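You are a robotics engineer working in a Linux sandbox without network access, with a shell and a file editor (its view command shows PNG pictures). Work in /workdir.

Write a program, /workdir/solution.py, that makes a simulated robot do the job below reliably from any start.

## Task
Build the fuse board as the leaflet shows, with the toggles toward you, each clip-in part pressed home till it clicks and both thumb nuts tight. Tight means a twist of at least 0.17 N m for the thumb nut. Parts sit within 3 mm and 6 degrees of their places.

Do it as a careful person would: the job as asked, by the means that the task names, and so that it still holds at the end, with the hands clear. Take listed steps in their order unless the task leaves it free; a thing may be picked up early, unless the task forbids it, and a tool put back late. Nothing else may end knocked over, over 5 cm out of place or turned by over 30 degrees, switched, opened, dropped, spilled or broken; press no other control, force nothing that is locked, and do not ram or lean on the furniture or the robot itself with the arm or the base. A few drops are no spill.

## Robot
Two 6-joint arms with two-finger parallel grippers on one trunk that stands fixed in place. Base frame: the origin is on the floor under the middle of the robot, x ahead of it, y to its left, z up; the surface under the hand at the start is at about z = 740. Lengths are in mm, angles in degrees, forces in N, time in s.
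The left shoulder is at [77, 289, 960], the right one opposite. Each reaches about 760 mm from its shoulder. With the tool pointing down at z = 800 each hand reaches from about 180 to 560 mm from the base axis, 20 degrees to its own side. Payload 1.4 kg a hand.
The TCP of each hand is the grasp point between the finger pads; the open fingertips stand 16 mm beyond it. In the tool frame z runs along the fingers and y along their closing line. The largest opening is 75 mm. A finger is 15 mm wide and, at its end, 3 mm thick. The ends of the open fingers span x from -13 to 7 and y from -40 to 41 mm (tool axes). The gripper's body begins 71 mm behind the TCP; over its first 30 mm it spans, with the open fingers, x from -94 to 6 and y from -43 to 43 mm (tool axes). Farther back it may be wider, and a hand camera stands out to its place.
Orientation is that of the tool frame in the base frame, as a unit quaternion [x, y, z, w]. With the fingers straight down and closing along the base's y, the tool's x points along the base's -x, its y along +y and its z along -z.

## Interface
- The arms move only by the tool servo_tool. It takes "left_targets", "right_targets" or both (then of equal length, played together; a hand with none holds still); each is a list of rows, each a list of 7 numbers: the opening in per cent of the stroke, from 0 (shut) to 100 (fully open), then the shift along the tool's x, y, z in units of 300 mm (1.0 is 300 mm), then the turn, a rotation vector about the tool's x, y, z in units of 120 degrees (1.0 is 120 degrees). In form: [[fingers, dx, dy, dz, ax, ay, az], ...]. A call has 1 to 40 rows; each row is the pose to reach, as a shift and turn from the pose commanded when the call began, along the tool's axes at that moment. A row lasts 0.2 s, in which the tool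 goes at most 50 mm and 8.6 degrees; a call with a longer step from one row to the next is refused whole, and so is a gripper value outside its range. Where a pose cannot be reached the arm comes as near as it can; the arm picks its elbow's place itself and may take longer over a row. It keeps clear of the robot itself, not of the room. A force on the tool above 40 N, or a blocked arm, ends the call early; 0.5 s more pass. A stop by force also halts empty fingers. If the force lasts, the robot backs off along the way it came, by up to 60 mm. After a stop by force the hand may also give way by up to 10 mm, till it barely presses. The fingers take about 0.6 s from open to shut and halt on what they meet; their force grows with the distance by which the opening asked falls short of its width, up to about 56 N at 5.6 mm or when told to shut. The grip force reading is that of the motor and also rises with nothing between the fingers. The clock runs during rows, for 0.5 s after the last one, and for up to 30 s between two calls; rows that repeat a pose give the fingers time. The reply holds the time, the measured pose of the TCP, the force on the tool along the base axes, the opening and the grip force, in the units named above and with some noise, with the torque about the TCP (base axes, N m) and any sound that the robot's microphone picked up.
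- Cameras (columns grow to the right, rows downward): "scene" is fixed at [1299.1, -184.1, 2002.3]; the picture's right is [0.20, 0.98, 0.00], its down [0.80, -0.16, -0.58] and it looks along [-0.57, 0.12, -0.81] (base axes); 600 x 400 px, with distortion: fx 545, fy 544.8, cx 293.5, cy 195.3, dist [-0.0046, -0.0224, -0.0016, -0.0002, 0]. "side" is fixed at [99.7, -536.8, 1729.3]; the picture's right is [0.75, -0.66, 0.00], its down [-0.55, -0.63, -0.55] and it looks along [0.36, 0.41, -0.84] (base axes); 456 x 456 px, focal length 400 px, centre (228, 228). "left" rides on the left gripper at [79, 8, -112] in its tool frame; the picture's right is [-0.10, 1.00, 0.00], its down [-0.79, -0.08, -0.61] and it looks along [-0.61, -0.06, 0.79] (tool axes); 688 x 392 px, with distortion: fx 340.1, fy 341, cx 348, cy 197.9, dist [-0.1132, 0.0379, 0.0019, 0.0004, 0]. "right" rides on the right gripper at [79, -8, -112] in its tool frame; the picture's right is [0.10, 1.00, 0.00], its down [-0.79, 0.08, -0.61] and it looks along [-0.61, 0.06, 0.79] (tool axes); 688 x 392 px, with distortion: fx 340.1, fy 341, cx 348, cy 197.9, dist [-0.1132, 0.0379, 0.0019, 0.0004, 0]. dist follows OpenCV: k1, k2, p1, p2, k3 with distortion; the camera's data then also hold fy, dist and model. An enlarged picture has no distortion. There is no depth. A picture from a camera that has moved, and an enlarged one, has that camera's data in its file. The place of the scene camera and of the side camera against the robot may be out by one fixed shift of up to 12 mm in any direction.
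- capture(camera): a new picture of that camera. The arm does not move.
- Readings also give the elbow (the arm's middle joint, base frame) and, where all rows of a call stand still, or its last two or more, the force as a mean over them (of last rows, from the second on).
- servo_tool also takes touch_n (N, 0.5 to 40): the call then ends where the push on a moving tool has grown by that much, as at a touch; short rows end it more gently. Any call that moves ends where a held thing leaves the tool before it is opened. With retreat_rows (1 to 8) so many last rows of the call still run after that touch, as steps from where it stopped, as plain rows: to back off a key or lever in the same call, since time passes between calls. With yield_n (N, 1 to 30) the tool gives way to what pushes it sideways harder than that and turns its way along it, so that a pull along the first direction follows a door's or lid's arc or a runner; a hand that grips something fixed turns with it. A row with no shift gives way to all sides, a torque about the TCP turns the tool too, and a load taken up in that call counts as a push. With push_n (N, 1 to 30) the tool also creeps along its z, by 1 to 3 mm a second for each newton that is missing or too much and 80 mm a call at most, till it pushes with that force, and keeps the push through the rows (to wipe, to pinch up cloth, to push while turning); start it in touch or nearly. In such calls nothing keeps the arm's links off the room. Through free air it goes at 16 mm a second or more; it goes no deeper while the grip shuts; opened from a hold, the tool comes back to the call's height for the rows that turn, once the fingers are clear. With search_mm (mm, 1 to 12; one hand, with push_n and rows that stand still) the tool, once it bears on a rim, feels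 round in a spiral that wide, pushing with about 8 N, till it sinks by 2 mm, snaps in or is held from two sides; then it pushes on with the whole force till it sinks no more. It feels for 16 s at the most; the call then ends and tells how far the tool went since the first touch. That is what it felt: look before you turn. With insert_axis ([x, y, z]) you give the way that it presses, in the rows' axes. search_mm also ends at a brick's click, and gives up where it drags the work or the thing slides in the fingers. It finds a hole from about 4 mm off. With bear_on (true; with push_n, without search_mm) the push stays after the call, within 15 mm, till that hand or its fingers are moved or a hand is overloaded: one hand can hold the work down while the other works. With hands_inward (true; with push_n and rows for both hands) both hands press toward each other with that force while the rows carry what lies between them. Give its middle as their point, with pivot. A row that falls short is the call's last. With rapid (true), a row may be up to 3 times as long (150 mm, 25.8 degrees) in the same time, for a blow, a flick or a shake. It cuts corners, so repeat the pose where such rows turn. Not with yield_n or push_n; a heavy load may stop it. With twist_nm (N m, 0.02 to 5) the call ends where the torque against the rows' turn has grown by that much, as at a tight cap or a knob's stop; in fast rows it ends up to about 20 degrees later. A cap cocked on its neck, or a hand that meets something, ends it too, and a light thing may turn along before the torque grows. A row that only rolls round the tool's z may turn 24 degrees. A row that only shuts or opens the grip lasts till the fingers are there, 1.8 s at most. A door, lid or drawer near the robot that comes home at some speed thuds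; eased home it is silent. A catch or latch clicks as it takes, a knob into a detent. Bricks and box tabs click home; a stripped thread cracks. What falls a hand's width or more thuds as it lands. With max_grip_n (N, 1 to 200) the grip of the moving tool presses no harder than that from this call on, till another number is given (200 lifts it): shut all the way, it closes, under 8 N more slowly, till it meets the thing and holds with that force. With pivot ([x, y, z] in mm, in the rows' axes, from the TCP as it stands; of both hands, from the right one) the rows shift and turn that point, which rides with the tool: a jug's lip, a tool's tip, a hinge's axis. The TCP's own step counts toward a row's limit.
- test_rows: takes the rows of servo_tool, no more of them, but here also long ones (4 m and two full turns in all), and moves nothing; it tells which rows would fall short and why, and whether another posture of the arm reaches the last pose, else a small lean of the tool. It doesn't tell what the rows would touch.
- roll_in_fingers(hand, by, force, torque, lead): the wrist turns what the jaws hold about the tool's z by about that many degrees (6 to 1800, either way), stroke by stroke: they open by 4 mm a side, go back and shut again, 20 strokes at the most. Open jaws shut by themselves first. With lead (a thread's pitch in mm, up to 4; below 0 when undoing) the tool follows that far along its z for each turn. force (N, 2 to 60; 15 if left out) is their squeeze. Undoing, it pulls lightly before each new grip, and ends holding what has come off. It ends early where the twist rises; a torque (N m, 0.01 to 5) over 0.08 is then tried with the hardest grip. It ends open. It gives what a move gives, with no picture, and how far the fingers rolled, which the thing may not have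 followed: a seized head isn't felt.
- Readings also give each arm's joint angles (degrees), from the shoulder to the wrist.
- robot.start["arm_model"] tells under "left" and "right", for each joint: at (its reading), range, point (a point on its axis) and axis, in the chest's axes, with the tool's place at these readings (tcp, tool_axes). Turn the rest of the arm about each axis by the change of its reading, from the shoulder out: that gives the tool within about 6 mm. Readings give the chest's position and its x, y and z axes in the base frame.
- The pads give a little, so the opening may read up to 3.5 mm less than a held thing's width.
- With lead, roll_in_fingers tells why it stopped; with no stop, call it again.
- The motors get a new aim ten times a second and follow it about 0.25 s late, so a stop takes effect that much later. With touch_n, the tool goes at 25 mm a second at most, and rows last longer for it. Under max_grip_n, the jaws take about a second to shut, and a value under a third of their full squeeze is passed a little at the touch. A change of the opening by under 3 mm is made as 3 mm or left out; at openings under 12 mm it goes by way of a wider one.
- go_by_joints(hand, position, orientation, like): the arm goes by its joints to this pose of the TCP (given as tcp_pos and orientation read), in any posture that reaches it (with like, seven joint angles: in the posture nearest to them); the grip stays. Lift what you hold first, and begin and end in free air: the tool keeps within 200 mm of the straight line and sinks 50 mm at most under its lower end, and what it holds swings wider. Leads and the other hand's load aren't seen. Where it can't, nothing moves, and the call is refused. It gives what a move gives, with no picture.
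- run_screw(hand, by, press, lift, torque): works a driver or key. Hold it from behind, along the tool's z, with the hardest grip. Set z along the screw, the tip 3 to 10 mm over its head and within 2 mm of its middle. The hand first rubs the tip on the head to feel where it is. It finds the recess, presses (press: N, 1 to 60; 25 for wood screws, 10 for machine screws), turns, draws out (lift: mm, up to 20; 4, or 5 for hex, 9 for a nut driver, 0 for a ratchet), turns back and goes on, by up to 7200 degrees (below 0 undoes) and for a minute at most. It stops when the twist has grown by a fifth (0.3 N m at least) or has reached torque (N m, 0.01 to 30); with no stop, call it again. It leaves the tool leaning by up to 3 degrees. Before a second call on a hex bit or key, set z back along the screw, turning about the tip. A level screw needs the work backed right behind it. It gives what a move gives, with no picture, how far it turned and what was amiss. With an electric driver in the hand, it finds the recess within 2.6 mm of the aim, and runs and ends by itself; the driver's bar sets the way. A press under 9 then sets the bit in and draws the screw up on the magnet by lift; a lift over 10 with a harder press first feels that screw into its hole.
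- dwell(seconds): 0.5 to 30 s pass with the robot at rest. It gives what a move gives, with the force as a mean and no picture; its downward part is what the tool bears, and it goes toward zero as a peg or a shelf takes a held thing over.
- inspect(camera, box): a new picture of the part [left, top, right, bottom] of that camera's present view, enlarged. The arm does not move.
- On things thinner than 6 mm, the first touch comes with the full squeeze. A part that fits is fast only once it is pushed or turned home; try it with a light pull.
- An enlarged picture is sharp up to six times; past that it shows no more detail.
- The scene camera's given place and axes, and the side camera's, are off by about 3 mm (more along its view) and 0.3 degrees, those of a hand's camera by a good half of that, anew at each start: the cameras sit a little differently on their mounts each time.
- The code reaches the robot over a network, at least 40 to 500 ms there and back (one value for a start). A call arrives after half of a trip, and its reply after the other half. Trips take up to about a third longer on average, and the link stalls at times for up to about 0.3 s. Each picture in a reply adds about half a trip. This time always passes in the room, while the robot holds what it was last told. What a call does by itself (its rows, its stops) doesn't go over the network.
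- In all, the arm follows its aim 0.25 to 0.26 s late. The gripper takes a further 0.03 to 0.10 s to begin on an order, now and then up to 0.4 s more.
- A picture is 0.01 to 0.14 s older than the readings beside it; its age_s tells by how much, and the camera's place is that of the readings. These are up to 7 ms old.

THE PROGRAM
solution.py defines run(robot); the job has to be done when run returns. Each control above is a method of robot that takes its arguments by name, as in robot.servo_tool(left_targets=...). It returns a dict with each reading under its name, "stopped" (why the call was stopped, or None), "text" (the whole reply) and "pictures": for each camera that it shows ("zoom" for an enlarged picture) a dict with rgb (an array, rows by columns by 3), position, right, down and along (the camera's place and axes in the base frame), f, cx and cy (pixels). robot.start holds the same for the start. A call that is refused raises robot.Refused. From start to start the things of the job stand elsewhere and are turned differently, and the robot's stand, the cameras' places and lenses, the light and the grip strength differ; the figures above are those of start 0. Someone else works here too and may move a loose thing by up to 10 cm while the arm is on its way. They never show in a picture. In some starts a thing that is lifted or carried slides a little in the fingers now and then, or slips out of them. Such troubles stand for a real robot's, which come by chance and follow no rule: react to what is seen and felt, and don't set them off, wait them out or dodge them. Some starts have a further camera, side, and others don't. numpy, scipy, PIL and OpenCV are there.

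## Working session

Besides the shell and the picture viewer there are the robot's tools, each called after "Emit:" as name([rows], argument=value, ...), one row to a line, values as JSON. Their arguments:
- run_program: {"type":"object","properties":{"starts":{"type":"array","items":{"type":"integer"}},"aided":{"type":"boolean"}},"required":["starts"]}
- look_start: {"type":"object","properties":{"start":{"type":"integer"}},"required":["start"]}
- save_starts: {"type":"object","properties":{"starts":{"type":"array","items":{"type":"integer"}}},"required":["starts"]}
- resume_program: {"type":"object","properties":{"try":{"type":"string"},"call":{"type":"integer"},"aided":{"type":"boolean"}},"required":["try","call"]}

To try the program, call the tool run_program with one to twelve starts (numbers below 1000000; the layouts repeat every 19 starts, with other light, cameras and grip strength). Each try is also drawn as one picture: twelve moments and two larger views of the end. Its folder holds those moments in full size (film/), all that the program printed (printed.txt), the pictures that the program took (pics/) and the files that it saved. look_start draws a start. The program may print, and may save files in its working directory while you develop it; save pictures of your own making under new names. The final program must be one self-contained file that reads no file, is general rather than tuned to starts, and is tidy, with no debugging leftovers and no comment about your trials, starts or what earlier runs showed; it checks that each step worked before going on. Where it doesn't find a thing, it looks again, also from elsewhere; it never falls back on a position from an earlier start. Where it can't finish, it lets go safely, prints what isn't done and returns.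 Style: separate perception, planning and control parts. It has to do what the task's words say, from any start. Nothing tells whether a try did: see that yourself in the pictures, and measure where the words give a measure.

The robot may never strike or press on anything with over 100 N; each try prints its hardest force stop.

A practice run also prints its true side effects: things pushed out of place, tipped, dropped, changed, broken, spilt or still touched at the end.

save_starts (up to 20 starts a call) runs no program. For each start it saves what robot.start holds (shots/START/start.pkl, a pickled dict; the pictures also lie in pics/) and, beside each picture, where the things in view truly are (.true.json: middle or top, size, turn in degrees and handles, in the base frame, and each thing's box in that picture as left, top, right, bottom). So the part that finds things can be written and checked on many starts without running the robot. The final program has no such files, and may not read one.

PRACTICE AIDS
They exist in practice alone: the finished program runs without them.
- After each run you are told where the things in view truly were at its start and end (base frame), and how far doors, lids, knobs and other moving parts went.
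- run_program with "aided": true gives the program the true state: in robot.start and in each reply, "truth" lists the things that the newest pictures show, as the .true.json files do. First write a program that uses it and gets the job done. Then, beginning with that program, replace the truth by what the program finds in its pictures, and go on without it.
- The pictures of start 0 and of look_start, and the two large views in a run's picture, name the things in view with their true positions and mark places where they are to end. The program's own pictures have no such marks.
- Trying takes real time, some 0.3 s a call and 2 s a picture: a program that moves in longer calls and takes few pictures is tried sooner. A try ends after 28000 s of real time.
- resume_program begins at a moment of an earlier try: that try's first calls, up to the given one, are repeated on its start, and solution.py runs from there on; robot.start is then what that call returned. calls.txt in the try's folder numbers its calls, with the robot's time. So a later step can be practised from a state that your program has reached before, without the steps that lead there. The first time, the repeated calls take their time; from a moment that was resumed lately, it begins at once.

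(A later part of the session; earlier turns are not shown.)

```bash
cd /workdir; cat src/60_planning.py
```

```text
# ======================================================================================
# Planning: room, routes and viewpoints
# ======================================================================================

FINGER_GAP = 6          # between each open finger and the part
ROUTE_ROOM = 22
LIMIT_LEEWAY = 2.5      # by how much a joint may be asked past its limit where nothing else will do
TABLE_FRICTION = .7
NUT_WIDTH, NUT_OPENING = 24, 39


def gaps(points, obstacles, limit):
    """How far points are from some placed shapes, up to a limit."""
    flat = points.reshape(-1, 3)
    result = np.full(len(flat), float(limit))
    low, high = flat.min(0, initial=1e4), flat.max(0, initial=-1e4)
    for shape, frame in obstacles:
        corners = apply(frame, shape.corners)
        start, end = corners.min(0) - limit, corners.max(0) + limit
        if np.all(start < high) and np.all(end > low):
            near = np.nonzero(flat[:, 2] < end[2])[0]
            for axis in (1, 0):
                near = near[(flat[near, axis] > start[axis]) & (flat[near, axis] < end[axis])]
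            result[near] = np.minimum(result[near], shape.gaps(apply(inverse(frame), flat[near]), limit))
    return result.reshape(points.shape[:-1])


def clearances(arm, postures, openings, obstacles, limit, load=None):
    """The room round an arm in each of some postures, with each of its openings and any points that it carries."""
    result = np.zeros(len(postures))
    openings = np.broadcast_to(openings, (len(postures), np.shape(openings)[-1]))
    for start in range(0, len(postures), 100):
        chunk = slice(start, start + 100)
        frames = arm.model.frames(postures[chunk])
        points = [hand_points(frames[:, 6], column) for column in openings[chunk].T]
        room = [HAND_ROOM] * len(points) + [np.full(len(skin), 8) for _, skin in LINK_POINTS]
        points += [apply(frames[:, index], skin) for index, skin in LINK_POINTS]
        if load is not None:
            points, room = points + [apply(frames[:, 6], load)], room + [np.zeros(len(load))]
        points = np.concatenate(points, 1)
        result[chunk] = (np.minimum(gaps(points, obstacles + arm.keep_out, limit + 8), 3 * (points[..., 2] - TABLE - 1.2)) - np.concatenate(room)).min(1)
    return np.minimum(result, limit)


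def posture_costs(arm, postures, least_margin=2.5):
    """Postures near a joint's limit cost more, those beyond it without end."""
    margins = arm.model.margins(postures)
    costs = 2 * np.sum(np.clip(1 - margins / 14, 0, 1) ** 2, -1) + 4 * np.clip(1 - (postures[..., 2] - 25) / 45, 0, 1) ** 2
    return np.where(margins.min(-1) > least_margin, costs, np.inf)


def failure_costs(arm, tools):
    """Tool poses like those at which a move has just failed cost more."""
    marks = np.diag([30, 0, -30])
    distances = [np.sum((apply(tools, marks) - apply(failed, marks)) ** 2, (-2, -1)) for failed in arm.failures]
    return 4 * np.sum(np.exp(-np.array(distances) / 600), 0)


def boxed(things, margin):
    """Boxes round some placed shapes, with a margin."""
    return [(Shape([box(DARK, *zip(shape.low - margin, shape.high + margin))]), frame) for shape, frame in things]


def plan_route(arm, start, goal, opening, obstacles, load=None):
    """Postures that lead from one posture to another with room to spare."""
    def room_along(path):
        dense = np.vstack([np.linspace(a, b, int(np.abs(b - a).max() / 3) + 2) for a, b in zip(path, path[1:])])
        away = [np.abs(dense - end).max(1) for end in (start, goal)]
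        needed = np.minimum(ROUTE_ROOM, np.minimum(*(room - 3 + .7 * far for room, far in zip(ends, away))))
        return np.min(clearances(arm, dense, [opening], obstacles, ROUTE_ROOM, load) - needed)

    def raised(posture, height):
        return arm.model.solve(shift(height * Z) @ arm.model.tool(posture))

    ends = clearances(arm, np.array([start, goal]), [opening], obstacles, ROUTE_ROOM, load)
    paths = [[]] + [[raised(start, height), raised(goal, height)] for height in (30, 70, 120)]
    paths += [[start + lift, goal + lift] for lift in np.outer((8, 16, 28), [0, -1, .3, .3, 0, 0])]
    random = np.random.default_rng(0)
    for spread in np.linspace(8, 35, 60):
        detour = random.normal(size=6) * spread - [0, spread, 0, 0, 0, 0]
        paths.append([start + share * (goal - start) + detour for share in random.uniform((0, .6), (.4, 1))])
    best, most = None, -12
    for path in paths:
        if all(arm.model.margins(via).min() > 1 for via in path):
            room = room_along([start, *path, goal])
            if room > most:
                best, most = path, room
            if room >= 0:
                break
    if best is None:
        raise Trouble(f'the {arm.name} arm finds no free way')
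    return [*best, goal]


def plan_approach(arm, tool, opening, obstacles, ways=None, load=None):
    """A pose in the clear from which a straight move leads to a tool pose: along the tool, from above, or between."""
    ways = unit(np.linspace(-tool[:3, 2], Z, 4)) if ways is None else ways
    lengths = np.arange(8, 121, 8)
    starts = pose(tool[:3, :3], tool[:3, 3] + lengths[:, None, None] * ways).reshape(-1, 4, 4)
    postures = arm.model.solve(starts)
    costs, room = posture_costs(arm, postures), np.zeros(len(starts))
    costs = np.minimum(costs, posture_costs(arm, postures, -LIMIT_LEEWAY) + 10)
    room[np.isfinite(costs)] = clearances(arm, postures[np.isfinite(costs)], [opening], obstacles, 16, load)
    costs, room = costs.reshape(len(lengths), -1), room.reshape(len(lengths), -1)
    tightest = np.minimum.accumulate(np.minimum(room, 6)) if load is None else 6
    costs = np.maximum.accumulate(costs) + 3 * (1 - tightest / 6) ** 2 + 6 * (1 - room / 16) + np.abs(lengths - 40)[:, None] / 50
    if not np.isfinite(costs).any():
        raise Trouble(f'the {arm.name} hand has no straight way in')
    return starts[np.argmin(costs + np.arange(len(ways)) * .1)]


def plan_viewpoint(arm, target, distance, obstacles, avoid=(), lean=0):
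    """A posture from which the hand's camera has a free sight of a point, from a side not yet used."""
    toward = heading(target[:2] - (60, 300 * arm.side))
    yaws, leans, stretches = (grid.ravel() for grid in np.meshgrid(np.arange(-100, 101, 20), np.arange(-24, 49, 12), (1, 1.2, 1.5, 1.9, 2.4)))
    turns = pointing_down(toward + yaws, leans)
    eye, sight = CAMERA_MOUNTS[arm.side][:3, 3], rot_y(-22) @ Z
    tools = pose(turns, target - (turns @ (eye + np.outer(distance * stretches, sight))[..., None])[..., 0])
    postures = arm.model.solve(tools)
    costs = posture_costs(arm, postures) + 3 * (stretches - 1) + ((leans - lean) / (30 - lean / 2)) ** 2 + norm(postures - arm.joints) / 80
    eyes = tools[:, :3, 3] + turns @ eye
    for used in avoid:
        costs += 6 * np.clip(1 - angle_between(eyes - target, used - target) / 45, 0, 1)
    best = np.isfinite(costs)
    room = clearances(arm, postures[best], [arm.opening], obstacles, 30)
    lines = target + np.linspace(.1, 1, 30)[:, None, None] * (eyes[best] - target)
    hidden = gaps(lines, obstacles, 5).min(0) < 4
    costs = costs[best] + 4 * hidden + np.where(room > 18, (30 - room) / 12, np.inf)
    if not np.isfinite(costs).any():
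        raise Trouble(f'the {arm.name} camera has no viewpoint')
    return postures[best][costs.argmin()]


# ======================================================================================
# Planning: grips, and how a part gets to its seat
# ======================================================================================

PAD = np.array([(x, 0, z) for z in range(-3, 16, 2) for x in range(5, -24, -2) if x > -6.5 - (16 - z) * .84])


@dataclass
class Grips:
    """Tool poses in a part's frame, the widths that they hold and what speaks against each."""
    tools: np.ndarray
    widths: np.ndarray
    costs: np.ndarray

    def __getitem__(self, index):
        return Grips(self.tools[index], self.widths[index], self.costs[index])

    def for_pressing(self):
        """The same grips, dearer the more a push down on the part would turn it in the fingers."""
        levers = np.sum(apply(self.tools, [(-1, 0, 10)])[:, 0] * np.cross(self.tools[:, :3, 1], Z), 1)
        return Grips(self.tools, self.widths, self.costs + (levers / 7) ** 2)


@functools.cache
def grips_of(kind):
    turns = (rot_y(np.arange(0, 360, 7.5))[:, None] @ rot_z([0, 180])).reshape(-1, 3, 3)
    fingers = np.vstack([solid.skin(12) for solid in finger_solids(1, 0)])
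    found = []
    for faces in kind.faces:
        half = np.array(faces.half)
        spots = [np.linspace(-extent, extent, min(9, int(extent / 2) * 2 + 1)) * (extent > 3) for extent in half + [0, 1]]
        spots[1] = np.r_[spots[1], [-half[1] - 2.2, half[1] + 2.2] if half[1] < 7.5 else []]
        tools = pose(turns[:, None], [(u, 0, v) for u in spots[0] for v in spots[1]]).reshape(-1, 4, 4) @ shift(1, 0, -9)
        pads = apply(tools, PAD)[..., ::2]
        touching = np.prod(np.clip((half - np.abs(pads)) / 3, 0, 1), -1)
        areas = 4 * touching.sum(1) * max(1, 8 / half[0])
        axes = pose(np.c_[faces.along, faces.across, np.cross(faces.along, faces.across)], faces.centre)
        middles = np.einsum('nk,nkc->nc', touching, pads) / (touching.sum(1)[:, None] + 1e-9)
        levers = np.abs(middles - apply(inverse(axes), kind.shape.middle)[::2]) / np.maximum(half, 12)
        keep = areas > (13 if half[1] < 7.5 and kind.weight < 1 else 24)
        tools, costs = axes @ tools[keep], 60 / areas[keep] + levers[keep] ** 2 @ [1, .2]
        points = np.vstack([(fingers + [0, faces.width / 2 + 3, 0]) * [1, s, 1] for s in (1, -1)] + [HAND_POINTS[HAND_SIDES == 0]])
        room = np.concatenate([kind.hull.gaps(apply(chunk, points).reshape(-1, 3), 4).reshape(len(chunk), -1).min(1)
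                               for chunk in np.array_split(tools, 8)])
        found.append((tools[room > 2], np.full(np.sum(room > 2), faces.width), costs[room > 2]))
    return Grips(*map(np.concatenate, zip(*found)))


def reaching_costs(arm, tools):
    """The postures for some grips from above with fairly level fingers, and what each costs before obstacles are counted."""
    level = (np.abs(tools[..., 2, 1]) < .42) & (tools[..., 2, 2] < -.25)
    postures = np.full(level.shape + (6,), np.nan)
    postures[level] = arm.model.solve(tools[level])
    room = (tools[..., 2, :3] @ HAND_EDGES.T).min(-1) + tools[..., 2, 3] - TABLE - 6
    costs = posture_costs(arm, postures) + 1.5 * (1 + tools[..., 2, 2]) + 30 * tools[..., 2, 1] ** 2 + (postures[..., 4] / 90 - 1) ** 2
    return postures, np.where(level & (room > 0) & np.isfinite(costs), costs + 2 * np.clip(1 - room / 15, 0, 1) ** 2, np.inf)


def holding_costs(arm, grips, frames, obstacles):
    """What each grip costs an arm with the part at each of some poses. A grip already made may be a tighter fit."""
    tools = frames[:, None] @ grips.tools
    postures, costs = reaching_costs(arm, tools)
    able = np.isfinite(costs + grips.costs)
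    lifted = posture_costs(arm, arm.model.solve(shift(20 * Z) @ tools[able]))
    costs[able] += np.maximum(lifted - posture_costs(arm, postures[able]), 0) / 2 + failure_costs(arm, tools[able])
    able &= np.isfinite(costs)
    widths = np.broadcast_to(grips.widths, able.shape)[able]
    room = clearances(arm, postures[able], np.add.outer(widths, [-3, 2 * FINGER_GAP]), obstacles, 6)
    costs[able] += np.where(room > (-1 if arm.held else 1), 3 * (1 - room / 6) ** 2, np.inf)
    return costs + grips.costs


@dataclass
class Move:
    """Take a part with one arm and grip, then seat it, set it down or hand it to the other arm's grip; or drag it, or screw it down."""
    cost: float
    action: str
    arm: object
    grip: Grips
    start: np.ndarray
    goal: np.ndarray
    second_grip: Grips = None


def cheapest(moves):
    return min(filter(None, moves), key=lambda move: move.cost, default=None)


class Options:
    """The grips with which one arm can hold a part at a pose, each with the best of the part's equal turns."""

    def __init__(self, arm, grips, frames, costs):
        self.arm, self.index = arm, np.nonzero(np.isfinite(costs.min(0)))[0]
        self.grips = Grips(grips.tools, grips.widths, costs.min(0))[self.index]
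        self.frames = frames[costs.argmin(0)][self.index]

    @classmethod
    def at(cls, arm, kind, grips, frame, obstacles):
        return cls(arm, grips, frame @ kind.twins, holding_costs(arm, grips, frame @ kind.twins, obstacles))

    @classmethod
    def held(cls, arm):
        return cls(arm, Grips(arm.hold[None], np.array([arm.width + 1]), np.zeros(1)), arm.held.frame[None], np.zeros((1, 1)))


def pressing_costs(arm, grips, frames):
    """A push costs more the farther the soft joints give under it."""
    postures = np.nan_to_num(arm.model.solve(frames[:, None] @ grips.tools))
    slopes = levers(arm.side, arm_frames(arm.side, postures), frames[:, None, :3, 3])
    return (norm(np.sum(slopes * slopes[..., 2:] / JOINT_STIFFNESS[:, None], -2)) / 5) ** 2


def seating_costs(arm, kind, grips, seat, obstacles):
    costs = holding_costs(arm, grips.for_pressing(), seat @ kind.twins, obstacles)
    if kind is NUT:
        sweeps = np.sum(costs < costs.min(0) + 2, 0)
        return costs + np.where((grips.tools[:, 2, 2] < -.57) & (sweeps > 2), 20 / np.maximum(sweeps, 1), np.inf)
    return costs + pressing_costs(arm, grips, seat @ kind.twins) * (kind is not HOOD)


def plan_direct(kind, taking, seat, obstacles):
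    grips = taking.grips
    costs = seating_costs(taking.arm, kind, grips, seat, obstacles)
    if np.isfinite(costs).any():
        twin, best = np.unravel_index(costs.argmin(), costs.shape)
        return Move(costs[twin, best], 'seat', taking.arm, grips[best], taking.frames[best], seat @ kind.twins[twin])


def plan_station(kind, taking, onward, stations, obstacles):
    """Set the part down where one of the onward grips, if any are given, is to be had. It had best be let go as it will lie."""
    lying = np.array([kind.settled(station) for station in stations]).reshape(-1, 4, 4)
    legs = [(taking, stations), (onward, lying) if onward else (taking, stations)]
    extras = (angle_between(stations[:, 2, :3], lying[:, 2, :3]) / 13) ** 2 + 1 + 3 * kind.round * (1 - lying[:, 2, 2])
    bound = extras.copy()
    for leg, frames in legs:
        some = leg.grips[np.argsort(leg.grips.costs)[::len(leg.grips.costs) // 150 + 1]]
        bound += (reaching_costs(leg.arm, frames[:, None] @ some.tools)[1] + some.costs).min(1, initial=np.inf)
    moves = []
    for index in np.argsort(bound)[:min(24, np.isfinite(bound).sum())]:
        down, up = (holding_costs(leg.arm, leg.grips, frames[index, None], obstacles)[0] for leg, frames in legs)
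        best = down.argmin()
        if np.isfinite(down[best] + up.min()):
            moves.append(Move(down[best] + up.min() + extras[index], 'set down', taking.arm, taking.grips[best], taking.frames[best], stations[index]))
        if len(moves) == 4:
< truncated lines 280-290 >
...ands on one part while either opens and draws back."""
    room = np.inf
    for still, moving in ((first, second), (second, first)):
        points = np.vstack([hand_points(inverse(still.tools) @ moving.tools @ shift(0, 0, -back), moving.widths + gap)
                            for back, gap in ((0, 0), (0, 2 * FINGER_GAP), (25, 2 * FINGER_GAP))])
        room = min(room, np.min(hand_shape(round(still.widths)).gaps(points, 20) - np.tile(HAND_ROOM, 3)))
    return room


def plan_handover(kind, taking, seating, obstacles):
    """Pass the part through the air to a grip of the other arm that can seat it."""
    def marks(grips):
        return apply(grips.tools, [(0, 0, 12), (-12, 0, -5), (-30, 0, -30), (-50, 0, -90), (84, 0, -118)]).swapaxes(0, 1)

    apart = np.array([norm(a[:, None] - b) for a, b in zip(marks(taking.grips), marks(seating.grips))])
    crowding = np.clip(1 - apart / np.array([28, 45, 90, 180, 110])[:, None, None], 0, 1)
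    totals = taking.grips.costs[:, None] + seating.grips.costs + 12 * np.sum(crowding ** 2, 0)
    totals += np.random.default_rng(0).uniform(0, .6, totals.shape)
    moves = []
    for pair in np.argsort(totals, axis=None)[:400]:
        given, taken = np.unravel_index(pair, totals.shape)
        holds = ((taking.arm, taking.grips[given]), (seating.arm, seating.grips[taken]))
        room = hands_room(holds[0][1], holds[1][1])
        if room < 7:
            continue
        frames = HANDOVER_POSES @ shift(-kind.shape.middle)
        postures = [arm.model.solve(frames @ grip.tools) for arm, grip in holds]
        costs = sum(posture_costs(arm, joints) + posture_costs(arm, arm.model.solve(frames @ grip.tools @ DRAWN_BACK))
                    + failure_costs(arm, frames @ grip.tools) + norm((joints - arm.home) / [90, 90, 90, 150, 90, 150]) ** 2 / 2
                    for (arm, grip), joints in zip(holds, postures))
        for best in np.argsort(costs)[:min(5, np.isfinite(costs).sum())]:
            links = [arm.model.body(joints[best], STROKE)[:-1] for (arm, _), joints in zip(holds, postures)]
            if all(clearances(arm, joints[best][None], [STROKE], obstacles + other, 25)[0] >= 25
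                   for (arm, _), joints, other in zip(holds, postures, links[::-1])):
                cost = holds[0][1].costs + holds[1][1].costs + costs[best] + 25 / room
                moves.append(Move(cost, 'hand over', taking.arm, holds[0][1], taking.frames[given], frames[best], holds[1][1]))
                break
        if len(moves) == 30:
            break
    return cheapest(moves)


def free_stations(kind, area, obstacles, *arms):
    """Poses in which a part can lie by itself in an area of the table, within the reach of each of some arms."""
    near, side = area[0, 0] + kind.shape.radius * .7 + 30, min(kind.shape.radius + 50, 140)
    spots = np.array([(x, y, TABLE) for x in np.arange(max(near, 240), 620, 35) for y in np.arange(area[1, 0] + side, area[1, 1] - side, 35)])
    for arm in arms:
        spots = spots[norm(spots[:, :2] - (60, 300 * arm.side)) < 580]
    room = gaps(spots + 5 * Z, obstacles, 120)
    chosen = []
    for spot in spots[np.argsort(-room)][:np.sum(room > kind.shape.radius * .6 + 12)]:
        if all(norm(spot - other) > 65 for other in chosen):
            chosen.append(spot)
    yaws = range(0, 360, 15) if len(kind.twins) < 3 else range(0, 360, 30)
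    stations = np.array([pose(rot_z(yaw), spot) @ rest for spot in chosen[:16] for yaw in yaws for rest in kind.rests]).reshape(-1, 4, 4)
    return stations[gaps(apply(stations, kind.skin), obstacles, 20).min(1, initial=20) > 15]


def plan_move(kind, takings, arms, seat, area, obstacles):
    """The cheapest next move toward a seat, or none."""
    takings = [taking for taking in takings if len(taking.frames)]
    moves = [plan_direct(kind, taking, seat, obstacles) for taking in takings]
    if takings and not any(move and move.cost < 6 for move in moves):
        seatings = [Options(arm, grips_of(kind), seat @ kind.twins, seating_costs(arm, kind, grips_of(kind), seat, obstacles)) for arm in arms]
        for taking, seating in itertools.product(takings, (seating for seating in seatings if len(seating.frames))):
            stations = free_stations(kind, area, obstacles, taking.arm, seating.arm)
            moves.append(plan_station(kind, taking, seating, stations, obstacles))
            if taking.arm is not seating.arm and kind.shape.radius > 35:
                moves.append(plan_handover(kind, taking, seating, obstacles))
    return cheapest(moves)


def plan_righting(kind, takings, area, obstacles):
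    """Lay a part that is not upright on its side, where a grip is to be had that can stand it up."""
    grips, moves = grips_of(kind), []
    for taking in (taking for taking in takings if taking.frames[0, 2, 2] < .9):
        stations = free_stations(kind, area, obstacles, taking.arm)
        upright = stations[:, 2, 2] > .9
        if upright.any():
            some = np.random.default_rng(0).choice(stations[upright], 60)
            onward = Options(taking.arm, grips, some, holding_costs(taking.arm, grips, some, obstacles))
            moves.append(plan_station(kind, taking, onward, stations[~upright], obstacles))
    return cheapest(moves)


def plan_aside(kind, takings, area, obstacles, keep_free=()):
    """Set a part down where there is room, lying as it does if that can be done. One that is held too low may drop a little."""
    moves = []
    for taking in (taking for taking in takings if len(taking.frames)):
        stations = free_stations(kind, area, [*obstacles, *keep_free], taking.arm)
        choices = [stations[(stations[:, 2, :3] @ taking.frames[0, 2, :3]) > .9], stations]
        choices += [shift(height * Z) @ stations for height in (5, 12) if taking.arm.held]
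        moves.append(next(filter(None, (plan_station(kind, taking, None, choice, obstacles) for choice in choices)), None))
    return cheapest(moves)


def finger_rests(kind, frame, turns, daring):
    """Tool poses in which the shut fingers lie on a part, where they touch it, and how their height changes with their place."""
    corners = apply(frame, kind.hull.corners)
    low, high = corners.min(0)[:2], corners.max(0)[:2]
    relief = Relief([(kind.hull, frame)], np.c_[low, high], max(.5, kind.shape.radius / 100))
    places = np.random.default_rng(0).uniform(low - 15, high + 15, (700, 2))
    finger = finger_solids(1, 0)[0].skin(2.5) - FINGERTIP * Z
    finger = finger[finger[:, 1] > 2.9]
    nudges = np.array([(0, 0), (1, 0), (0, 1), (-1, 0), (0, -1)]) * (3.5 + kind.shape.radius / 40)
    found = []
    for turn in turns:
        points = np.vstack([finger, finger * [1, -1, 1]]) @ turn.T
        heights = relief.at(places[:, None] + nudges[:, None, None] + points[:, :2]) - points[:, 2]
        tips, height = np.c_[places, heights[0].max(1)], heights.max(2)
        even = np.abs(height[1:3] + height[3:] - 2 * height[0]).max(0) < 1.5 + 3 * daring
        good = even & (height[0] + points[:, 2].min() > TABLE + 3)
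        slopes = (height[1:3] - height[3:]).T / 2 / nudges.max()
        found.append([values[good] for values in (pose(turn, tips - FINGERTIP * turn[:, 2]), tips + points[heights[0].argmax(1)], slopes)])
    return map(np.concatenate, zip(*found))


def dragging_costs(kind, frame, touches, slopes, way, daring):
    """What speaks against pulling a part some way at each touch: that the fingers slip, or that it tips."""
    force = TABLE_FRICTION * way - Z
    slant = angle_between(np.c_[slopes, -np.ones(len(slopes))], force)
    corners = apply(frame, kind.hull.corners)
    edges = ConvexHull(corners[corners[:, 2] < np.sort(corners[:, 2])[3] + 2, :2], qhull_options='QJ').equations
    aims = touches + (touches[:, 2:] - TABLE) * force
    footing = -np.max(aims[:, :2] @ edges[:, :2].T + edges[:, 2], 1)
    return np.where((slant < 36 + 10 * daring) & (footing > 3 - 4 * daring), (slant / 14) ** 2 - np.minimum(footing, 10) / 2, np.inf)


def plan_drag(kind, frame, arm, obstacles, daring):
    """Slide a part nearer to an arm's shoulder under its shut fingers, which lie on its top or reach over an edge.
    A daring plan takes a greater risk that they slip off."""
    middle = apply(frame, kind.shape.middle)
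    outward = (middle - (60, 300 * arm.side, 0)) * (1, 1, 0)
    turns = pointing_down(heading(outward), np.arange(0, 66, 5))[:, None] @ rot_z([-110, -90, -60, 0, 60, 90, 110])
    tools, touches, slopes = finger_rests(kind, frame, turns.reshape(-1, 3, 3), daring)
    costs = posture_costs(arm, arm.model.solve(tools)) + posture_costs(arm, arm.model.solve(shift(20 * Z) @ tools)) / 2
    costs += failure_costs(arm, tools) + 2 * (1 + tools[:, 2, 2]) + 3 * (norm(touches - middle) / kind.shape.radius) ** 2

    def fitting(chosen, slide):
        postures = arm.model.solve(shift(slide + 5 * Z) @ tools[chosen])
        able = np.isfinite(posture_costs(arm, postures))
        able[able] = clearances(arm, postures[able], [0], obstacles + [(kind.hull, shift(slide) @ frame)], 4) > 1.5
        return chosen[able]

    starts = np.argsort(costs)[:np.isfinite(costs).sum()]
    starts = fitting(starts[::len(starts) // 900 + 1], 0 * Z)
    slides = (np.arange(30, 151, 30)[:, None, None] * (rot_z(np.arange(-90, 91, 10)) @ -unit(outward))).reshape(-1, 3)
    gains = norm(outward) - np.maximum(norm(outward + slides), 520) - .05 * norm(slides)
    skin, best = apply(frame, kind.skin), None
    needed = min(gaps(skin, obstacles, 14).min() - 1, 12)
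    for slide, gain in zip(slides[gains > 8], gains[gains > 8]):
        totals = costs[starts] + dragging_costs(kind, frame, touches[starts], slopes[starts], unit(slide), daring) + 40 - 3 * np.log(gain)
        order, steps = np.argsort(totals)[:min(40, np.sum(totals < (best.cost if best else 43 + 12 * daring)))], np.linspace(0, slide, 7)[1:]
        if len(order) and gaps(skin + steps[:, None], obstacles, 14).min() > needed:
            for index in functools.reduce(fitting, steps[1::2], starts[order])[:1]:
                best = Move(totals[starts == index][0], 'drag', arm, Grips(inverse(frame) @ tools[index], 0, 0), frame, shift(slide) @ frame)
    return best


def way_to(part):
    """The strip of table between a part and the nearer shoulder, as an obstacle."""
    inward = (60, 300 * np.sign(part.middle[1])) - part.middle[:2]
    half = part.kind.shape.radius + 30
    return Shape([box(WOOD, (-half, half + 150), max(half, 110), (0, 100))]), pose(rot_z(heading(inward)), (*part.middle[:2], TABLE))


# ======================================================================================
# Planning: the way into a seat. The arms are less exact than the seats are wide, so a part
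# goes in tilted and a little short, is pushed against its guides, and only then is levelled.
# A way is a list of poses relative to the seat, each with a force, in the board's axes.
# ======================================================================================

def way_in(corner, tilt, short, height=0, run=14):
    """The way on which one corner leads; the part meets its guides at some height over the seat."""
    tilted = shift(height * Z) @ shift(corner) @ pose(rotation(tilt)) @ shift(-np.array(corner))
    short = np.r_[short, 0]
    push = -4 * unit(short)
    way = [(shift(short + run * Z) @ tilted, 0 * Z), (shift(short) @ tilted, -Z), (tilted, push - 3 * Z), (shift(height * Z), .6 * push - 3 * Z)]
    return way + [(np.eye(4), -4 * Z)] * (height > 0)


def way_onto_rail(side, tilt, first):
    """One foot leads; the part comes down beside its neighbour and keeps against it."""
    (above, _), (landed, down), (tilted, push), (level, _) = way_in((0, 17.8 * side, 2.4), (-side * tilt, 0, 0), (0, 3 * side), run=17)
    if first:
        return [(shift(2 * X) @ above, 0 * Z), (shift(2 * X) @ landed, down), (shift(X) @ tilted, push), (level, -3 * (X + Z))]
    return [(shift(5 * X) @ above, 0 * Z), (above, -1.5 * X), (landed, down - 2 * X), (tilted, push - 2 * X), (level, -3 * (X + Z))]


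def ways_in(kind, seat, share):
    """The ways to choose from, with a share of the full tilt."""
    corners = list(itertools.product((-1, 1), (-1, 1)))
    if kind in (BLUE_BAR, GREEN_BAR):
        return [way_in((40 * x, 7 * y, 0), share * np.array([-10 * y, 2 * x, 0]), (-2.5 * x, -2.5 * y)) for x, y in corners]
    if kind is GROMMET:
        return [way_in(10 * way, share * 14 * np.cross(Z, way), -4 * way[:2]) for way in rot_z(np.arange(0, 360, 45)) @ X]
    if kind is HOOD:
        return [way_in((90.5 * x, -23 * x, 47.5), share * np.array([3.5 * x, x, 0]), (2.5 * x, -2.5 * x), 15.5, 20) for x in (-1, 1)]
    if kind is COVER:
        return [way_in((90.5 * x, 23.5 * y, 0), share * np.array([-5 * y, 1.3 * x, 0]), (2.5 * x, 2.5 * y), 12, 22) for x, y in corners]
    return [way_onto_rail(side, 6 * share, seat[0, 3] < RAIL_ROW[0][1] + 1) for side in (-1, 1)]


def plan_entry(arm, ways, place, tool, obstacles):
    """The way that suits an arm best; the tool's final pose is given relative to the seat's place."""
    costs = []
    for way in ways:
        postures = arm.model.solve(np.array([place @ step @ tool for step, _ in way]))
        cost = posture_costs(arm, postures).max()
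        costs.append(cost + np.sum((1 - clearances(arm, postures, [arm.width], obstacles, 6) / 6) ** 2) if np.isfinite(cost) else cost)
    return ways[np.argmin(costs)] if np.isfinite(costs).any() else None


def plan_stroke(arm, frame, hold, obstacles):
    """A nut's poses, five degrees apart, along the longest clockwise turn that an arm gives it with ease."""
    frames = frame @ pose(rot_z(-np.arange(0, 720, 5)))
    postures = arm.model.solve(frames @ hold)
    costs = posture_costs(arm, postures)
    clear = np.isfinite(costs)
    clear[clear] = clearances(arm, postures[clear], [NUT_WIDTH - 3, NUT_OPENING], obstacles, 3) > 0
    clear &= np.abs(np.diff(postures, axis=0, prepend=postures[:1])).max(1) < 20
    for leeway in (.6, 1.2, 2.5):
        able = clear & (costs < costs.min(initial=9, where=clear) + leeway)
        longest = max((list(run) for good, run in itertools.groupby(range(len(frames)), lambda index: able[index]) if good), key=len, default=[])
        if len(longest) > 12 - leeway:
            return frames[longest[:42]]
    raise Trouble('the thumb nut cannot be turned with this grip')


def plan_turning(arm, seat, obstacles):
    """The grip with which an arm best screws down a nut that sits on its stud."""
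    grips, moves = grips_of(NUT), []
    costs = seating_costs(arm, NUT, grips, seat, obstacles).min(0)
    for index in np.argsort(costs)[:min(25, np.isfinite(costs).sum())]:
        with contextlib.suppress(Trouble):
            stroke = plan_stroke(arm, seat, grips.tools[index], obstacles)
            cost = costs[index] + 30 / len(stroke) + failure_costs(arm, seat @ grips.tools[index])
            moves.append(Move(cost, 'screw down', arm, grips[index], seat, seat))
    return cheapest(moves)
```

```bash
cd /workdir; cat dev/resume.py dev/off.py dev/hooks.py dev/tail.py dev/build.sh; ls runs/063_start242 | head -20; ls runs/063_start242/pics | tail -8; sed -n 1,60p src/40_calibration.py
```

```text
import sys,pickle,zlib,base64,numpy as np,cv2
# resume.py runs/NNN/ckN.pkl [python lines] -> dev/blob.py
st=pickle.load(open(sys.argv[1],'rb'))
for d in st['wide'].values(): d['png']=cv2.imencode('.png',np.zeros((4,4,3),'u1'))[1]
n=int(sys.argv[1].split('ck')[-1][:-4])
open('/workdir/dev/blob.py','w').write('BLOB=%r\nCALLS=%d\n'%(base64.b85encode(zlib.compress(pickle.dumps(st))),n)+'\n'.join(sys.argv[2:])+'\n')
exec(open('/workdir/dev/tools.py').read())
import base64,zlib
_cwd=os.getcwd();os.makedirs('/tmp/off',exist_ok=True);os.chdir('/tmp/off');exec(open('/workdir/dev/hooks.py').read());os.chdir(_cwd)
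def ck(path):
    return restore(None,base64.b85encode(zlib.compress(open(path,'rb').read())),0)


# ---------------- development hooks ----------------
import pickle,time,sys,traceback,re
np.set_printoptions(precision=1,suppress=True,linewidth=220)
_DBG=open('dbg.txt','w',buffering=1)
def dbg(*a): print(*a,file=_DBG)
LOG=[];STATE={'n':0,'calls':0,'truth':{}}
def dump(view):
    return dict(png=cv2.imencode('.png',view.raw)[1],f=view.f,centre=view.centre,valid=cv2.imencode('.png',view.valid)[1],frame=view.frame,balance=view.balance.copy(),size=view.size,margin=view.margin,
                blockers=[([(s.paint,s.corners) for s in sh.solids],fr) for sh,fr in view.blockers],name=view.camera)
def overlay(view,things,tag,others=()):
    im=np.clip(view.raw[...,::-1]*view.balance[::-1]*115,0,255).astype('u1')
    for (shape,frame),col in zip(things,[(0,0,255),(0,255,0),(255,0,255)]*9):
        try: o=Outline(view,shape,frame,others)
        except Exception: continue
        for p in o.pixels: cv2.circle(im,tuple(np.round(p*16).astype(int)),10,col,-1,cv2.LINE_AA,4)
    STATE['n']+=1;cv2.putText(im,tag,(4,im.shape[0]-6),0,.5,(0,255,255),1);cv2.imwrite('v%03d.jpg'%STATE['n'],im);return 'v%03d'%STATE['n']
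def wrap(cls,name,after=None,before=None):
    old=getattr(cls,name) if not isinstance(cls,dict) else cls[name]
    def new(*a,**k):
        pre=before(*a,**k) if before else None
        r=old(*a,**k)
        if after: after(r,pre,*a,**k)
        return r
    if isinstance(cls,dict): cls[name]=new
    else: setattr(cls,name,new)
def save(): pickle.dump(LOG,open('log.pkl','wb'))
class Counting:
    def __init__(s,robot): s.robot=robot;s.start=robot.start;s.Refused=robot.Refused
    def __getattr__(s,n):
        f=getattr(s.robot,n)
        def g(**k):
            STATE['calls']+=1;r=f(**k)
            extra=[l for l in r.get('text','').split('\n') if not re.match(r'(time_s|stops so far|left_|right_|chest|left joints allow|right joints allow)',l) and l.strip()]
            if n not in('capture','inspect') and extra: dbg('      said[%d]'%STATE['calls'],' | '.join(extra)[:300])
            if r.get('truth'): STATE['last']=[t for t in r['truth'] if isinstance(t,dict)]
            return r
        return g
KN={k.name:k for k,_ in ASSEMBLY}
def checkpoint(scene):
    st=dict(cal=(scene.calibration.first_board,scene.calibration.values,scene.calibration.sightings),leaflet=scene.leaflet,corr=scene.cameras.corrections,bal=scene.cameras.balances,
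            wide={n:dump(v) for n,v in scene.cameras.wide.items()},parts=[(p.kind.name,{k:v for k,v in vars(p).items() if k!='kind'}) for p in scene.parts],
            arms=[({k:v for k,v in vars(a).items() if k not in('robot','calibration','friction','held','reply','keep_out')},vars(a.friction),a.held and scene.parts.index(a.held)) for a in scene.arms])
    pickle.dump(st,open('ck%d.pkl'%STATE['calls'],'wb'));dbg('CHECKPOINT',STATE['calls'],'t',max(a.reply['time_s'] for a in scene.arms))
def undump(d):
    v=View.__new__(View);v.raw=cv2.imdecode(d['png'],1);v.valid=cv2.imdecode(d['valid'],0);v.slopes={}
    for k in ('f','centre','frame','balance','size','margin'): setattr(v,k,d[k])
    v.camera=v.name=d['name'];v.blockers=[(Shape([Solid(p,*np.split(c,2)) for p,c in sh]),fr) for sh,fr in d['blockers']];return v
def restore(robot,blob,calls):
    import base64,zlib
    st=pickle.loads(zlib.decompress(base64.b85decode(blob)));scene=Scene.__new__(Scene);C=scene.calibration=Calibration(st['cal'][0]);C.values,C.sightings=st['cal'][1:];C.refit()
    scene.leaflet=st['leaflet'];scene.parts=[Part(KN[n],**d) for n,d in st['parts']];scene.arms=[]
    for d,fr,h in st['arms']:
        a=Arm.__new__(Arm);a.push=np.zeros(6);a.failures=[];a.mishaps=0;vars(a).update(d);a.robot=robot;a.calibration=C;a.friction=Friction();a.clicks=0;'widening' in fr and vars(a.friction).update(fr);a.held=None if h is None else scene.parts[h];a.reply={'time_s':0};scene.arms.append(a)
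    for a,o in zip(scene.arms,scene.arms[::-1]): a.keep_out=boxed(o.model.body(o.home,STROKE),30)
    c=scene.cameras=Cameras.__new__(Cameras);c.robot=robot;c.arms={a.name:a for a in scene.arms};c.wide={n:undump(d) for n,d in st['wide'].items()};c.fixed=[n for n in c.wide if n not in c.arms];c.corrections=st['corr'];c.balances=st['bal']
    STATE['calls']=calls;return scene
def r2(a): return np.round(a,2).tolist()
VERB=1
def _fol(r,pre,self,path,speed=FAST,*a,**k):
    if VERB>1: dbg('      follow',self.name[0],speed,'miss',r2(self.joints-path[-1]),self.tool[:3,3]-self.model.tool(path[-1])[:3,3])
wrap(Arm,'follow',_fol)
wrap(Arm,'settle',lambda r,pre,self,tool,*a,**k: dbg('    settle',(STATE['calls']-pre)//2,untwist(inverse(tool)@self.tool)),lambda *a,**k:STATE['calls'])
wrap(Arm,'grip',lambda r,pre,self,*a,**k: a[0]!=39 and dbg('    grip',self.name,a,self.width,self.reply[self.name+'_gripper_force']))
wrap(Handler,'reach',lambda r,pre,arm,hover,goal,*a: dbg('    reach',untwist(inverse(goal)@arm.tool),'q',arm.joints.round()));Handler.reach=staticmethod(Handler.reach)
def _m(r,pre,self,view,part,frame,spread,pivot=None):
    P=pivot if pivot is not None else shift(part.middle)
    v=overlay(view,[(part.kind.shape,r.frame)],part.kind.name,self.scenery(part))
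    dbg('      match',view.camera,'%.2f n%d'%(r.score,r.points),untwist(inverse(P)@r.frame@inverse(frame)@P),v)
wrap(Scene,'match',_m)
def true_middle(part):
    c=[t for t in STATE.get('last',[]) if part.kind.name.split()[-1] in t['name'] and part.kind.name.split()[0] in t['name']]
    if c:
        t=min(c,key=lambda t:norm(t['centre']-part.middle));return 'TRUE-est %s tilt %s yaw %s'%(t['centre']-part.middle,t.get('tilt'),t.get('yaw'))
wrap(Scene,'refit_held',lambda r,pre,self,arm,views: dbg('    refit',untwist(inverse(arm.hold)@pre),true_middle(arm.held)),lambda self,arm,views:arm.hold)
wrap(Scene,'register',lambda r,pre,self,arm: dbg('    register',untwist(inverse(arm.tool)@arm.model.base@inverse(pre)@arm.tool),overlay(r,[(BOARD,self.board)],'board',self.scenery()[1:])),lambda self,arm:arm.model.base)
wrap(Scene,'overview',lambda r,pre,self: STATE.__setitem__('views',r))
def _ts(r,pre,self,*a,**k):
    pickle.dump([('survey',dump(v)) for v in STATE['views']]+[('board',self.board,self.calibration.values)],open('survey%d.pkl'%STATE['calls'],'wb'))
    dbg('stock',[(p.kind.name[:2]+p.kind.name.split()[-1][:2],*p.middle[:2].round().astype(int).tolist()) for p in self.parts if not p.seated])
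wrap(Scene,'take_stock',_ts)
FR=open('fric.txt','w',buffering=1)
def _fl(self,path,speed=FAST,opening=None,free=True,push=None,**k): return self.aims_along(path,speed)[1]*free
wrap(Arm,'follow',lambda r,pre,self,path,speed=FAST,*a,**k: pre.any() and print(self.side,speed,[k for k,_ in ASSEMBLY].index(self.held.kind) if self.held else -1,*r2(self.joints),*pre,*r2(self.aim-self.motors),*r2(self.joints-path[-1]),*r2(self.burden(self.joints)/(self.held.kind.weight if self.held else 1)),file=FR),_fl)
def _pl(self,m,p):
    pre=STATE.get('cpu',0);STATE['cpu']=time.process_time()
    if m: dbg('MOVE',p.kind.name,m.arm.name,m.action,'%.1f'%m.cost,'at',p.middle[:2].round(),'grip',m.grip.tools[:3,3],m.grip.tools[:3,2],m.grip.tools[:3,0],m.grip.widths,'goal',m.goal[:3,3],'%.0fs'%(time.process_time()-pre))
wrap(Job,'carry_out',None,_pl)
wrap(Scene,'search',lambda r,pre,self,part: dbg('    search',part.kind.name,pre.round(),'->',part.middle.round(),part.frame[2,:3].round(1),true_middle(part)),lambda self,part:part.middle)
wrap(Job,'recover',lambda r,pre,self,t: checkpoint(self.scene),lambda self,t: dbg('TROUBLE',t if isinstance(t,Trouble) else 'BUG '+repr(t)+str([(f.name,f.lineno) for f in traceback.extract_tb(t.__traceback__)][-3:]),[(f.name,f.lineno) for f in traceback.extract_tb(t.__traceback__)][1:] if VERB>1 else [f.name for f in traceback.extract_tb(t.__traceback__) if f.name!='new'][1:]))
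wrap(Job,'install',None,lambda self,kind,seat:(checkpoint(self.scene),dbg('STEP',[i for i,(k,s) in enumerate(ASSEMBLY) if s is seat][0],kind.name)))
def off(arm):
    A=STATE['seat'];return untwist(inverse(pose(A[0],A[1][:3,3]))@arm.tool@inverse(arm.hold)@inverse(A[1])@pose(A[0],A[1][:3,3]))
def _en(self,arm,seat): STATE['seat']=(self.scene.board[:3,:3],self.scene.board@seat);checkpoint(self.scene)
wrap(Handler,'enter',lambda r,pre,self,arm,seat: STATE.pop('seat') and None,_en)
wrap(Arm,'move',lambda r,pre,self,*a,**k: 'seat' in STATE and self.held and dbg('    at',off(self),self.reply[self.name+'_ft_force'],self.joints.round() if not 'push' in k else ''))
wrap(Handler,'look_at_held',lambda r,pre,self,arm,*a: 'seat' in STATE and dbg('    measured',off(arm)))
wrap(Arm,'anchor',None,lambda self: dbg('    anchor',self.reply.get(self.name+'_ft_force'),'clicks',self.clicks))
def _sn(self,arm,seat): STATE['seat']=(self.scene.board[:3,:3],self.scene.board@seat);checkpoint(self.scene)
wrap(Handler,'start_nut',lambda r,pre,self,arm,stroke: STATE.pop('seat') and None,_sn)
wrap(Handler,'tighten',lambda r,pre,self,arm,tools: dbg('    tighten',r))
wrap(Handler,'take_again',lambda r,pre,arm,tools,tol: dbg('    again',len(tools)*5,*pre,arm.tool[:3,3]-tools[0][:3,3]),lambda arm,tools,tol: (arm.torque,arm.width,arm.reply[arm.name+'_ft_force']));Handler.take_again=staticmethod(Handler.take_again)
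def _so(r,pre,self,part,move):
    arm=move.arm;seat=inverse(self.scene.board)@move.goal
    v=self.cameras.take(arm.name);fit=fit_pose([v],NUT.shape,self.scene.board@seat,(.5,.5,3,.1,.1,.1),self.scene.scenery(pre));dbg('    nut seen',(inverse(self.scene.board@seat)@fit.frame)[:3,3],fit.score,overlay(v,[(NUT.shape,fit.frame)],'n'))
wrap(Handler,'screw_down',_so,lambda self,part,move:part)
wrap(Scene,'examine',lambda r,pre,self,nut: dbg('    examine',pre.round(1),'->',nut.frame[2,:3].round(1),nut.middle,nut.seated),lambda self,nut:nut.frame[2,:3].copy())
wrap(Hunt,'find',lambda r,pre,self: dbg('    hunt',self.kind.name,'%.2f'%r[0],r[1] is not None and (apply(r[1],self.kind.shape.middle),r[1][2,:3])))
_run=run
def run(robot):
    try: _run(robot)
    except Exception: dbg('FAILED',traceback.format_exc()[-500:])
    import resource;dbg('END rss',resource.getrusage(0).ru_maxrss//1024,'cpu %.0f'%time.process_time())
#!/bin/bash
# build.sh [extra files]: solution.py = src/*.py + extras
cd /workdir; cat src/*.py "$@" > solution.py; python3 -m py_compile solution.py && wc -l solution.py
calls.txt
film
film.png
pics
printed.txt
solution.py
989_right.json
989_right.png
991_right.json
991_right.png
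996_right.json
996_right.png
998_right.json
998_right.png


# ======================================================================================
# Perception: where the arms and their cameras truly are
# ======================================================================================

GEAR_PLAY = np.array([.18, .06, .02, .02, .15, .07])
GEAR_GIVE = np.array([0, .027, .08, .34, .55, 0])       # degrees per N m


class ArmModel:
    """An arm as it truly is: with joint offsets, gears that play and give, and errors in its camera's mount and its own."""

    SPREAD = np.r_[.7, .5, .5, 2.5, 1.5, 2.2, [.04] * 6, 1.3, 1.3, 1.4, .12, .12, .12, 1.2, 1.2, .8, .25, .25, .03]

    def __init__(self, side, errors):
        self.side, self.offsets, self.play = side, errors[:6], GEAR_PLAY + errors[6:12]
        self.mount = CAMERA_MOUNTS[side] @ twist(errors[12:18])
        self.limits = JOINT_LIMITS + np.c_[np.maximum(self.offsets, 0), np.minimum(self.offsets, 0)]
        # The readings are nearly right with the hand pointing down straight ahead of its shoulder.
        ahead = pose(pointing_down(), (400, 300 * side, 970))
        reached = tool_pose(side, solve_joints(side, ahead) + self.offsets)[:3, 3]
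        self.usual_base = shift(ahead[:3, 3]) @ twist(errors[18:] + [0, 0, 3, 0, -.89, 0]) @ shift(-reached)
        self.base = self.usual_base         # set right for the place at hand when the board is seen from close by

    def excess(self, joints, slack):
        """By how much the joints are beyond their readings."""
        return self.offsets - self.play * slack + GEAR_GIVE * weight_torques(self.side, joints)

    def joints(self, motors, slack):
        return motors + self.excess(motors + self.offsets, slack)

    def frames(self, joints):
        return self.base @ arm_frames(self.side, joints)

    def tool(self, joints):
        return self.frames(joints)[..., 6, :, :]

    def solve(self, tools):
        return solve_joints(self.side, inverse(self.base) @ tools)

    def margins(self, joints):
        """How far each joint is from its nearer limit; below zero where there is no posture."""
        return np.nan_to_num(np.minimum(joints - self.limits[:, 0], self.limits[:, 1] - joints), nan=-90)

    def body(self, joints, opening):
        """The placed shapes that make up the arm."""
        frames = self.frames(joints)
        return [(shape, frames[index]) for index, shape in LINK_SHAPES] + [(hand_shape(round(opening)), frames[6])]


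class Calibration:
    """The models of both arms and the board's pose that best explain the hands' views of the board."""

    SPREAD = np.r_[ArmModel.SPREAD, ArmModel.SPREAD, 20, 20, .3, .15, .15, .7]
    SIGHTING_SPREAD = np.array([.32, .32, .36, .12, .1, .07])

    def __init__(self, board):
        self.restart(board)
```

View /workdir/runs/063_start242/film.png

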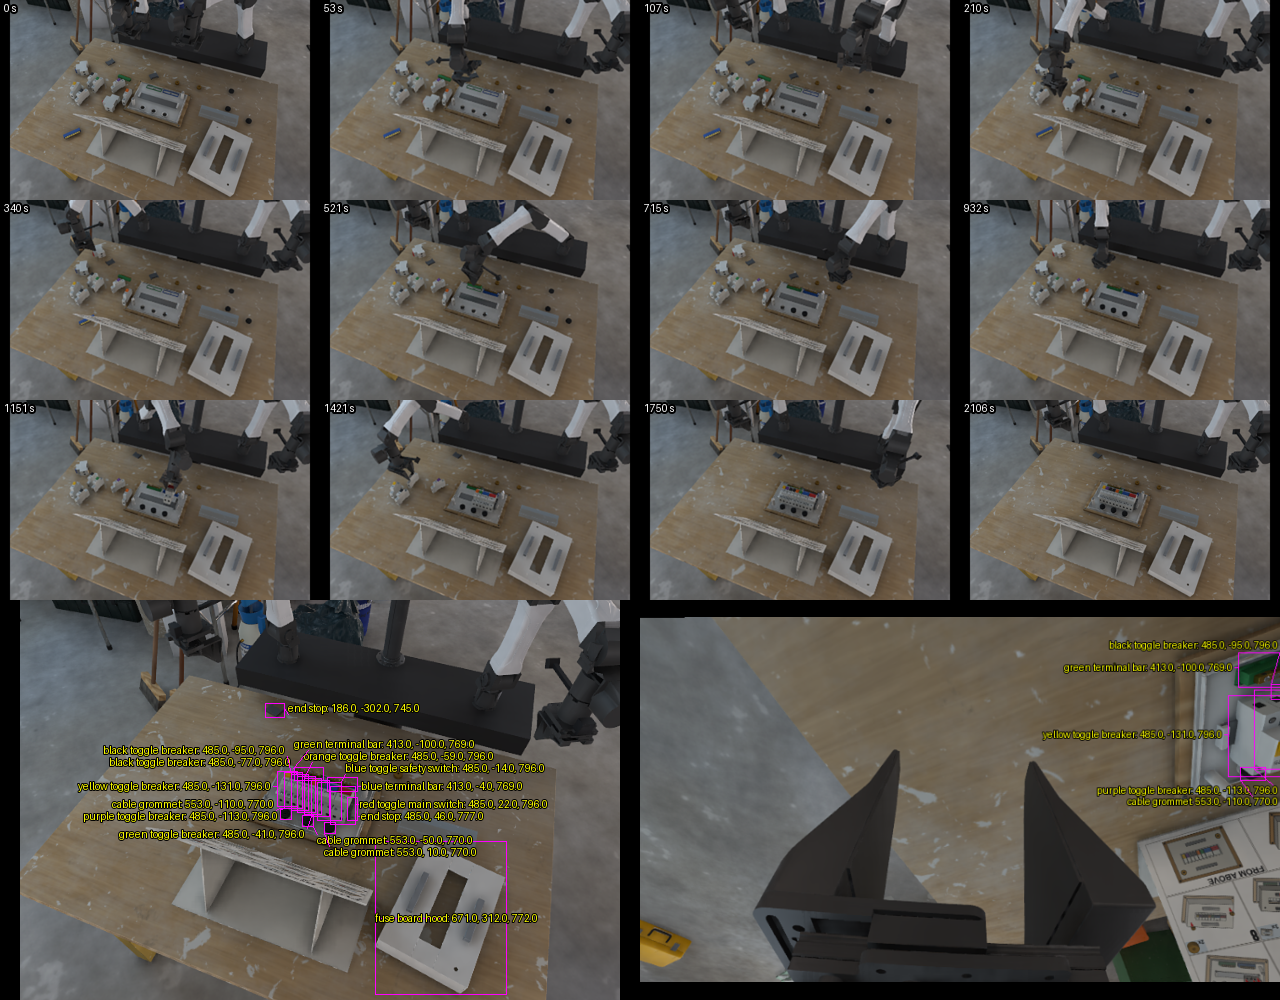

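```bash
cd /workdir; grep -n "go_by_joints" runs/063_start242/calls.txt | awk '{print $1,$2}' | tr '\n' ' ' | cut -c1-2500; echo; sed -n 278,292p src/60_planning.py; cat dev/full.py; cat dev/m.py; head -3 runs/063_start242/calls.txt
```

```text
1:1 0.8 2:2 1.7 85:85 173.6 95:95 195.2 107:107 226.2 118:118 254.6 136:136 293.8 154:154 332.7 158:158 340.2 184:184 391.2 188:188 399.9 210:210 432.2 211:211 433.0 214:214 441.7 243:243 505.3 264:264 534.5 265:265 535.3 268:268 547.4 304:304 609.3 305:305 610.1 308:308 627.0 338:338 678.3 339:339 679.2 342:342 690.2 360:360 726.2 364:364 736.6 397:397 792.4 398:398 793.2 401:401 828.5 417:417 863.4 421:421 878.2 434:434 905.3 435:435 910.2 448:448 934.8 452:452 948.1 464:464 971.1 468:468 978.6 492:492 1020.7 493:493 1021.5 496:496 1026.7 514:514 1069.1 517:517 1075.3 529:529 1100.8 540:540 1121.5 572:572 1174.7 573:573 1175.5 576:576 1185.2 595:595 1221.1 599:599 1227.0 622:622 1268.0 623:623 1268.9 626:626 1276.5 660:660 1332.0 661:661 1332.9 664:664 1340.2 696:696 1394.5 697:697 1395.4 700:700 1406.8 732:732 1458.0 733:733 1458.9 736:736 1469.8 758:758 1515.0 762:762 1522.7 789:789 1570.2 790:790 1571.1 793:793 1578.5 822:822 1624.0 823:823 1624.8 826:826 1634.8 840:840 1663.3 844:844 1671.1 872:872 1717.8 873:873 1718.7 929:929 1810.9 930:930 1812.7 938:938 1828.4 1016:1016 1973.2 1087:1087 2101.4 1088:1088 2102.3 1089:1089 2103.2 

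            moves.append(Move(down[best] + up.min() + extras[index], 'set down', taking.arm, taking.grips[best], taking.frames[best], stations[index]))
        if len(moves) == 4:
            break
    return cheapest(moves)


HANDOVER_POSES = pose(Rotation.random(1200, random_state=0).as_matrix()[:, None],
                      [(340, 0, 940), (410, 0, 940), (380, 80, 960), (380, -80, 960)]).reshape(-1, 4, 4)
DRAWN_BACK = shift(0, 0, -45)


def hands_room(first, second):
    """The room between two hands on one part while either opens and draws back."""
    room = np.inf
    for still, moving in ((first, second), (second, first)):
_whole=run
def run(robot): _whole(Counting(robot))
import cv2,numpy as np,sys,glob
# m.py RUN cols idx... -> /tmp/m.jpg
d=glob.glob('/workdir/runs/%03d_*'%int(sys.argv[1]) if sys.argv[1].isdigit() else '/workdir/runs/'+sys.argv[1])[0];c=int(sys.argv[2]);ims=[]
w=min(740,1500//c);h=w*430//740
for a in sys.argv[3:]:
    im=cv2.imread(d+('/v%03d.jpg'%int(a) if a.isdigit() else '/'+a));k=min(w/im.shape[1],h/im.shape[0]);im=cv2.resize(im,None,fx=k,fy=k,interpolation=cv2.INTER_AREA)
    b=np.zeros((h,w,3),'u1');b[:im.shape[0],:im.shape[1]]=im[:h,:w];cv2.putText(b,a,(3,12),0,.45,(0,255,255),1);ims.append(b)
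while len(ims)%c: ims.append(ims[0]*0)
cv2.imwrite('/tmp/m.jpg',np.vstack([np.hstack(ims[i:i+c]) for i in range(0,len(ims),c)]))
1 0.8 s go_by_joints
2 1.7 s go_by_joints
3 4.6 s servo_tool
```

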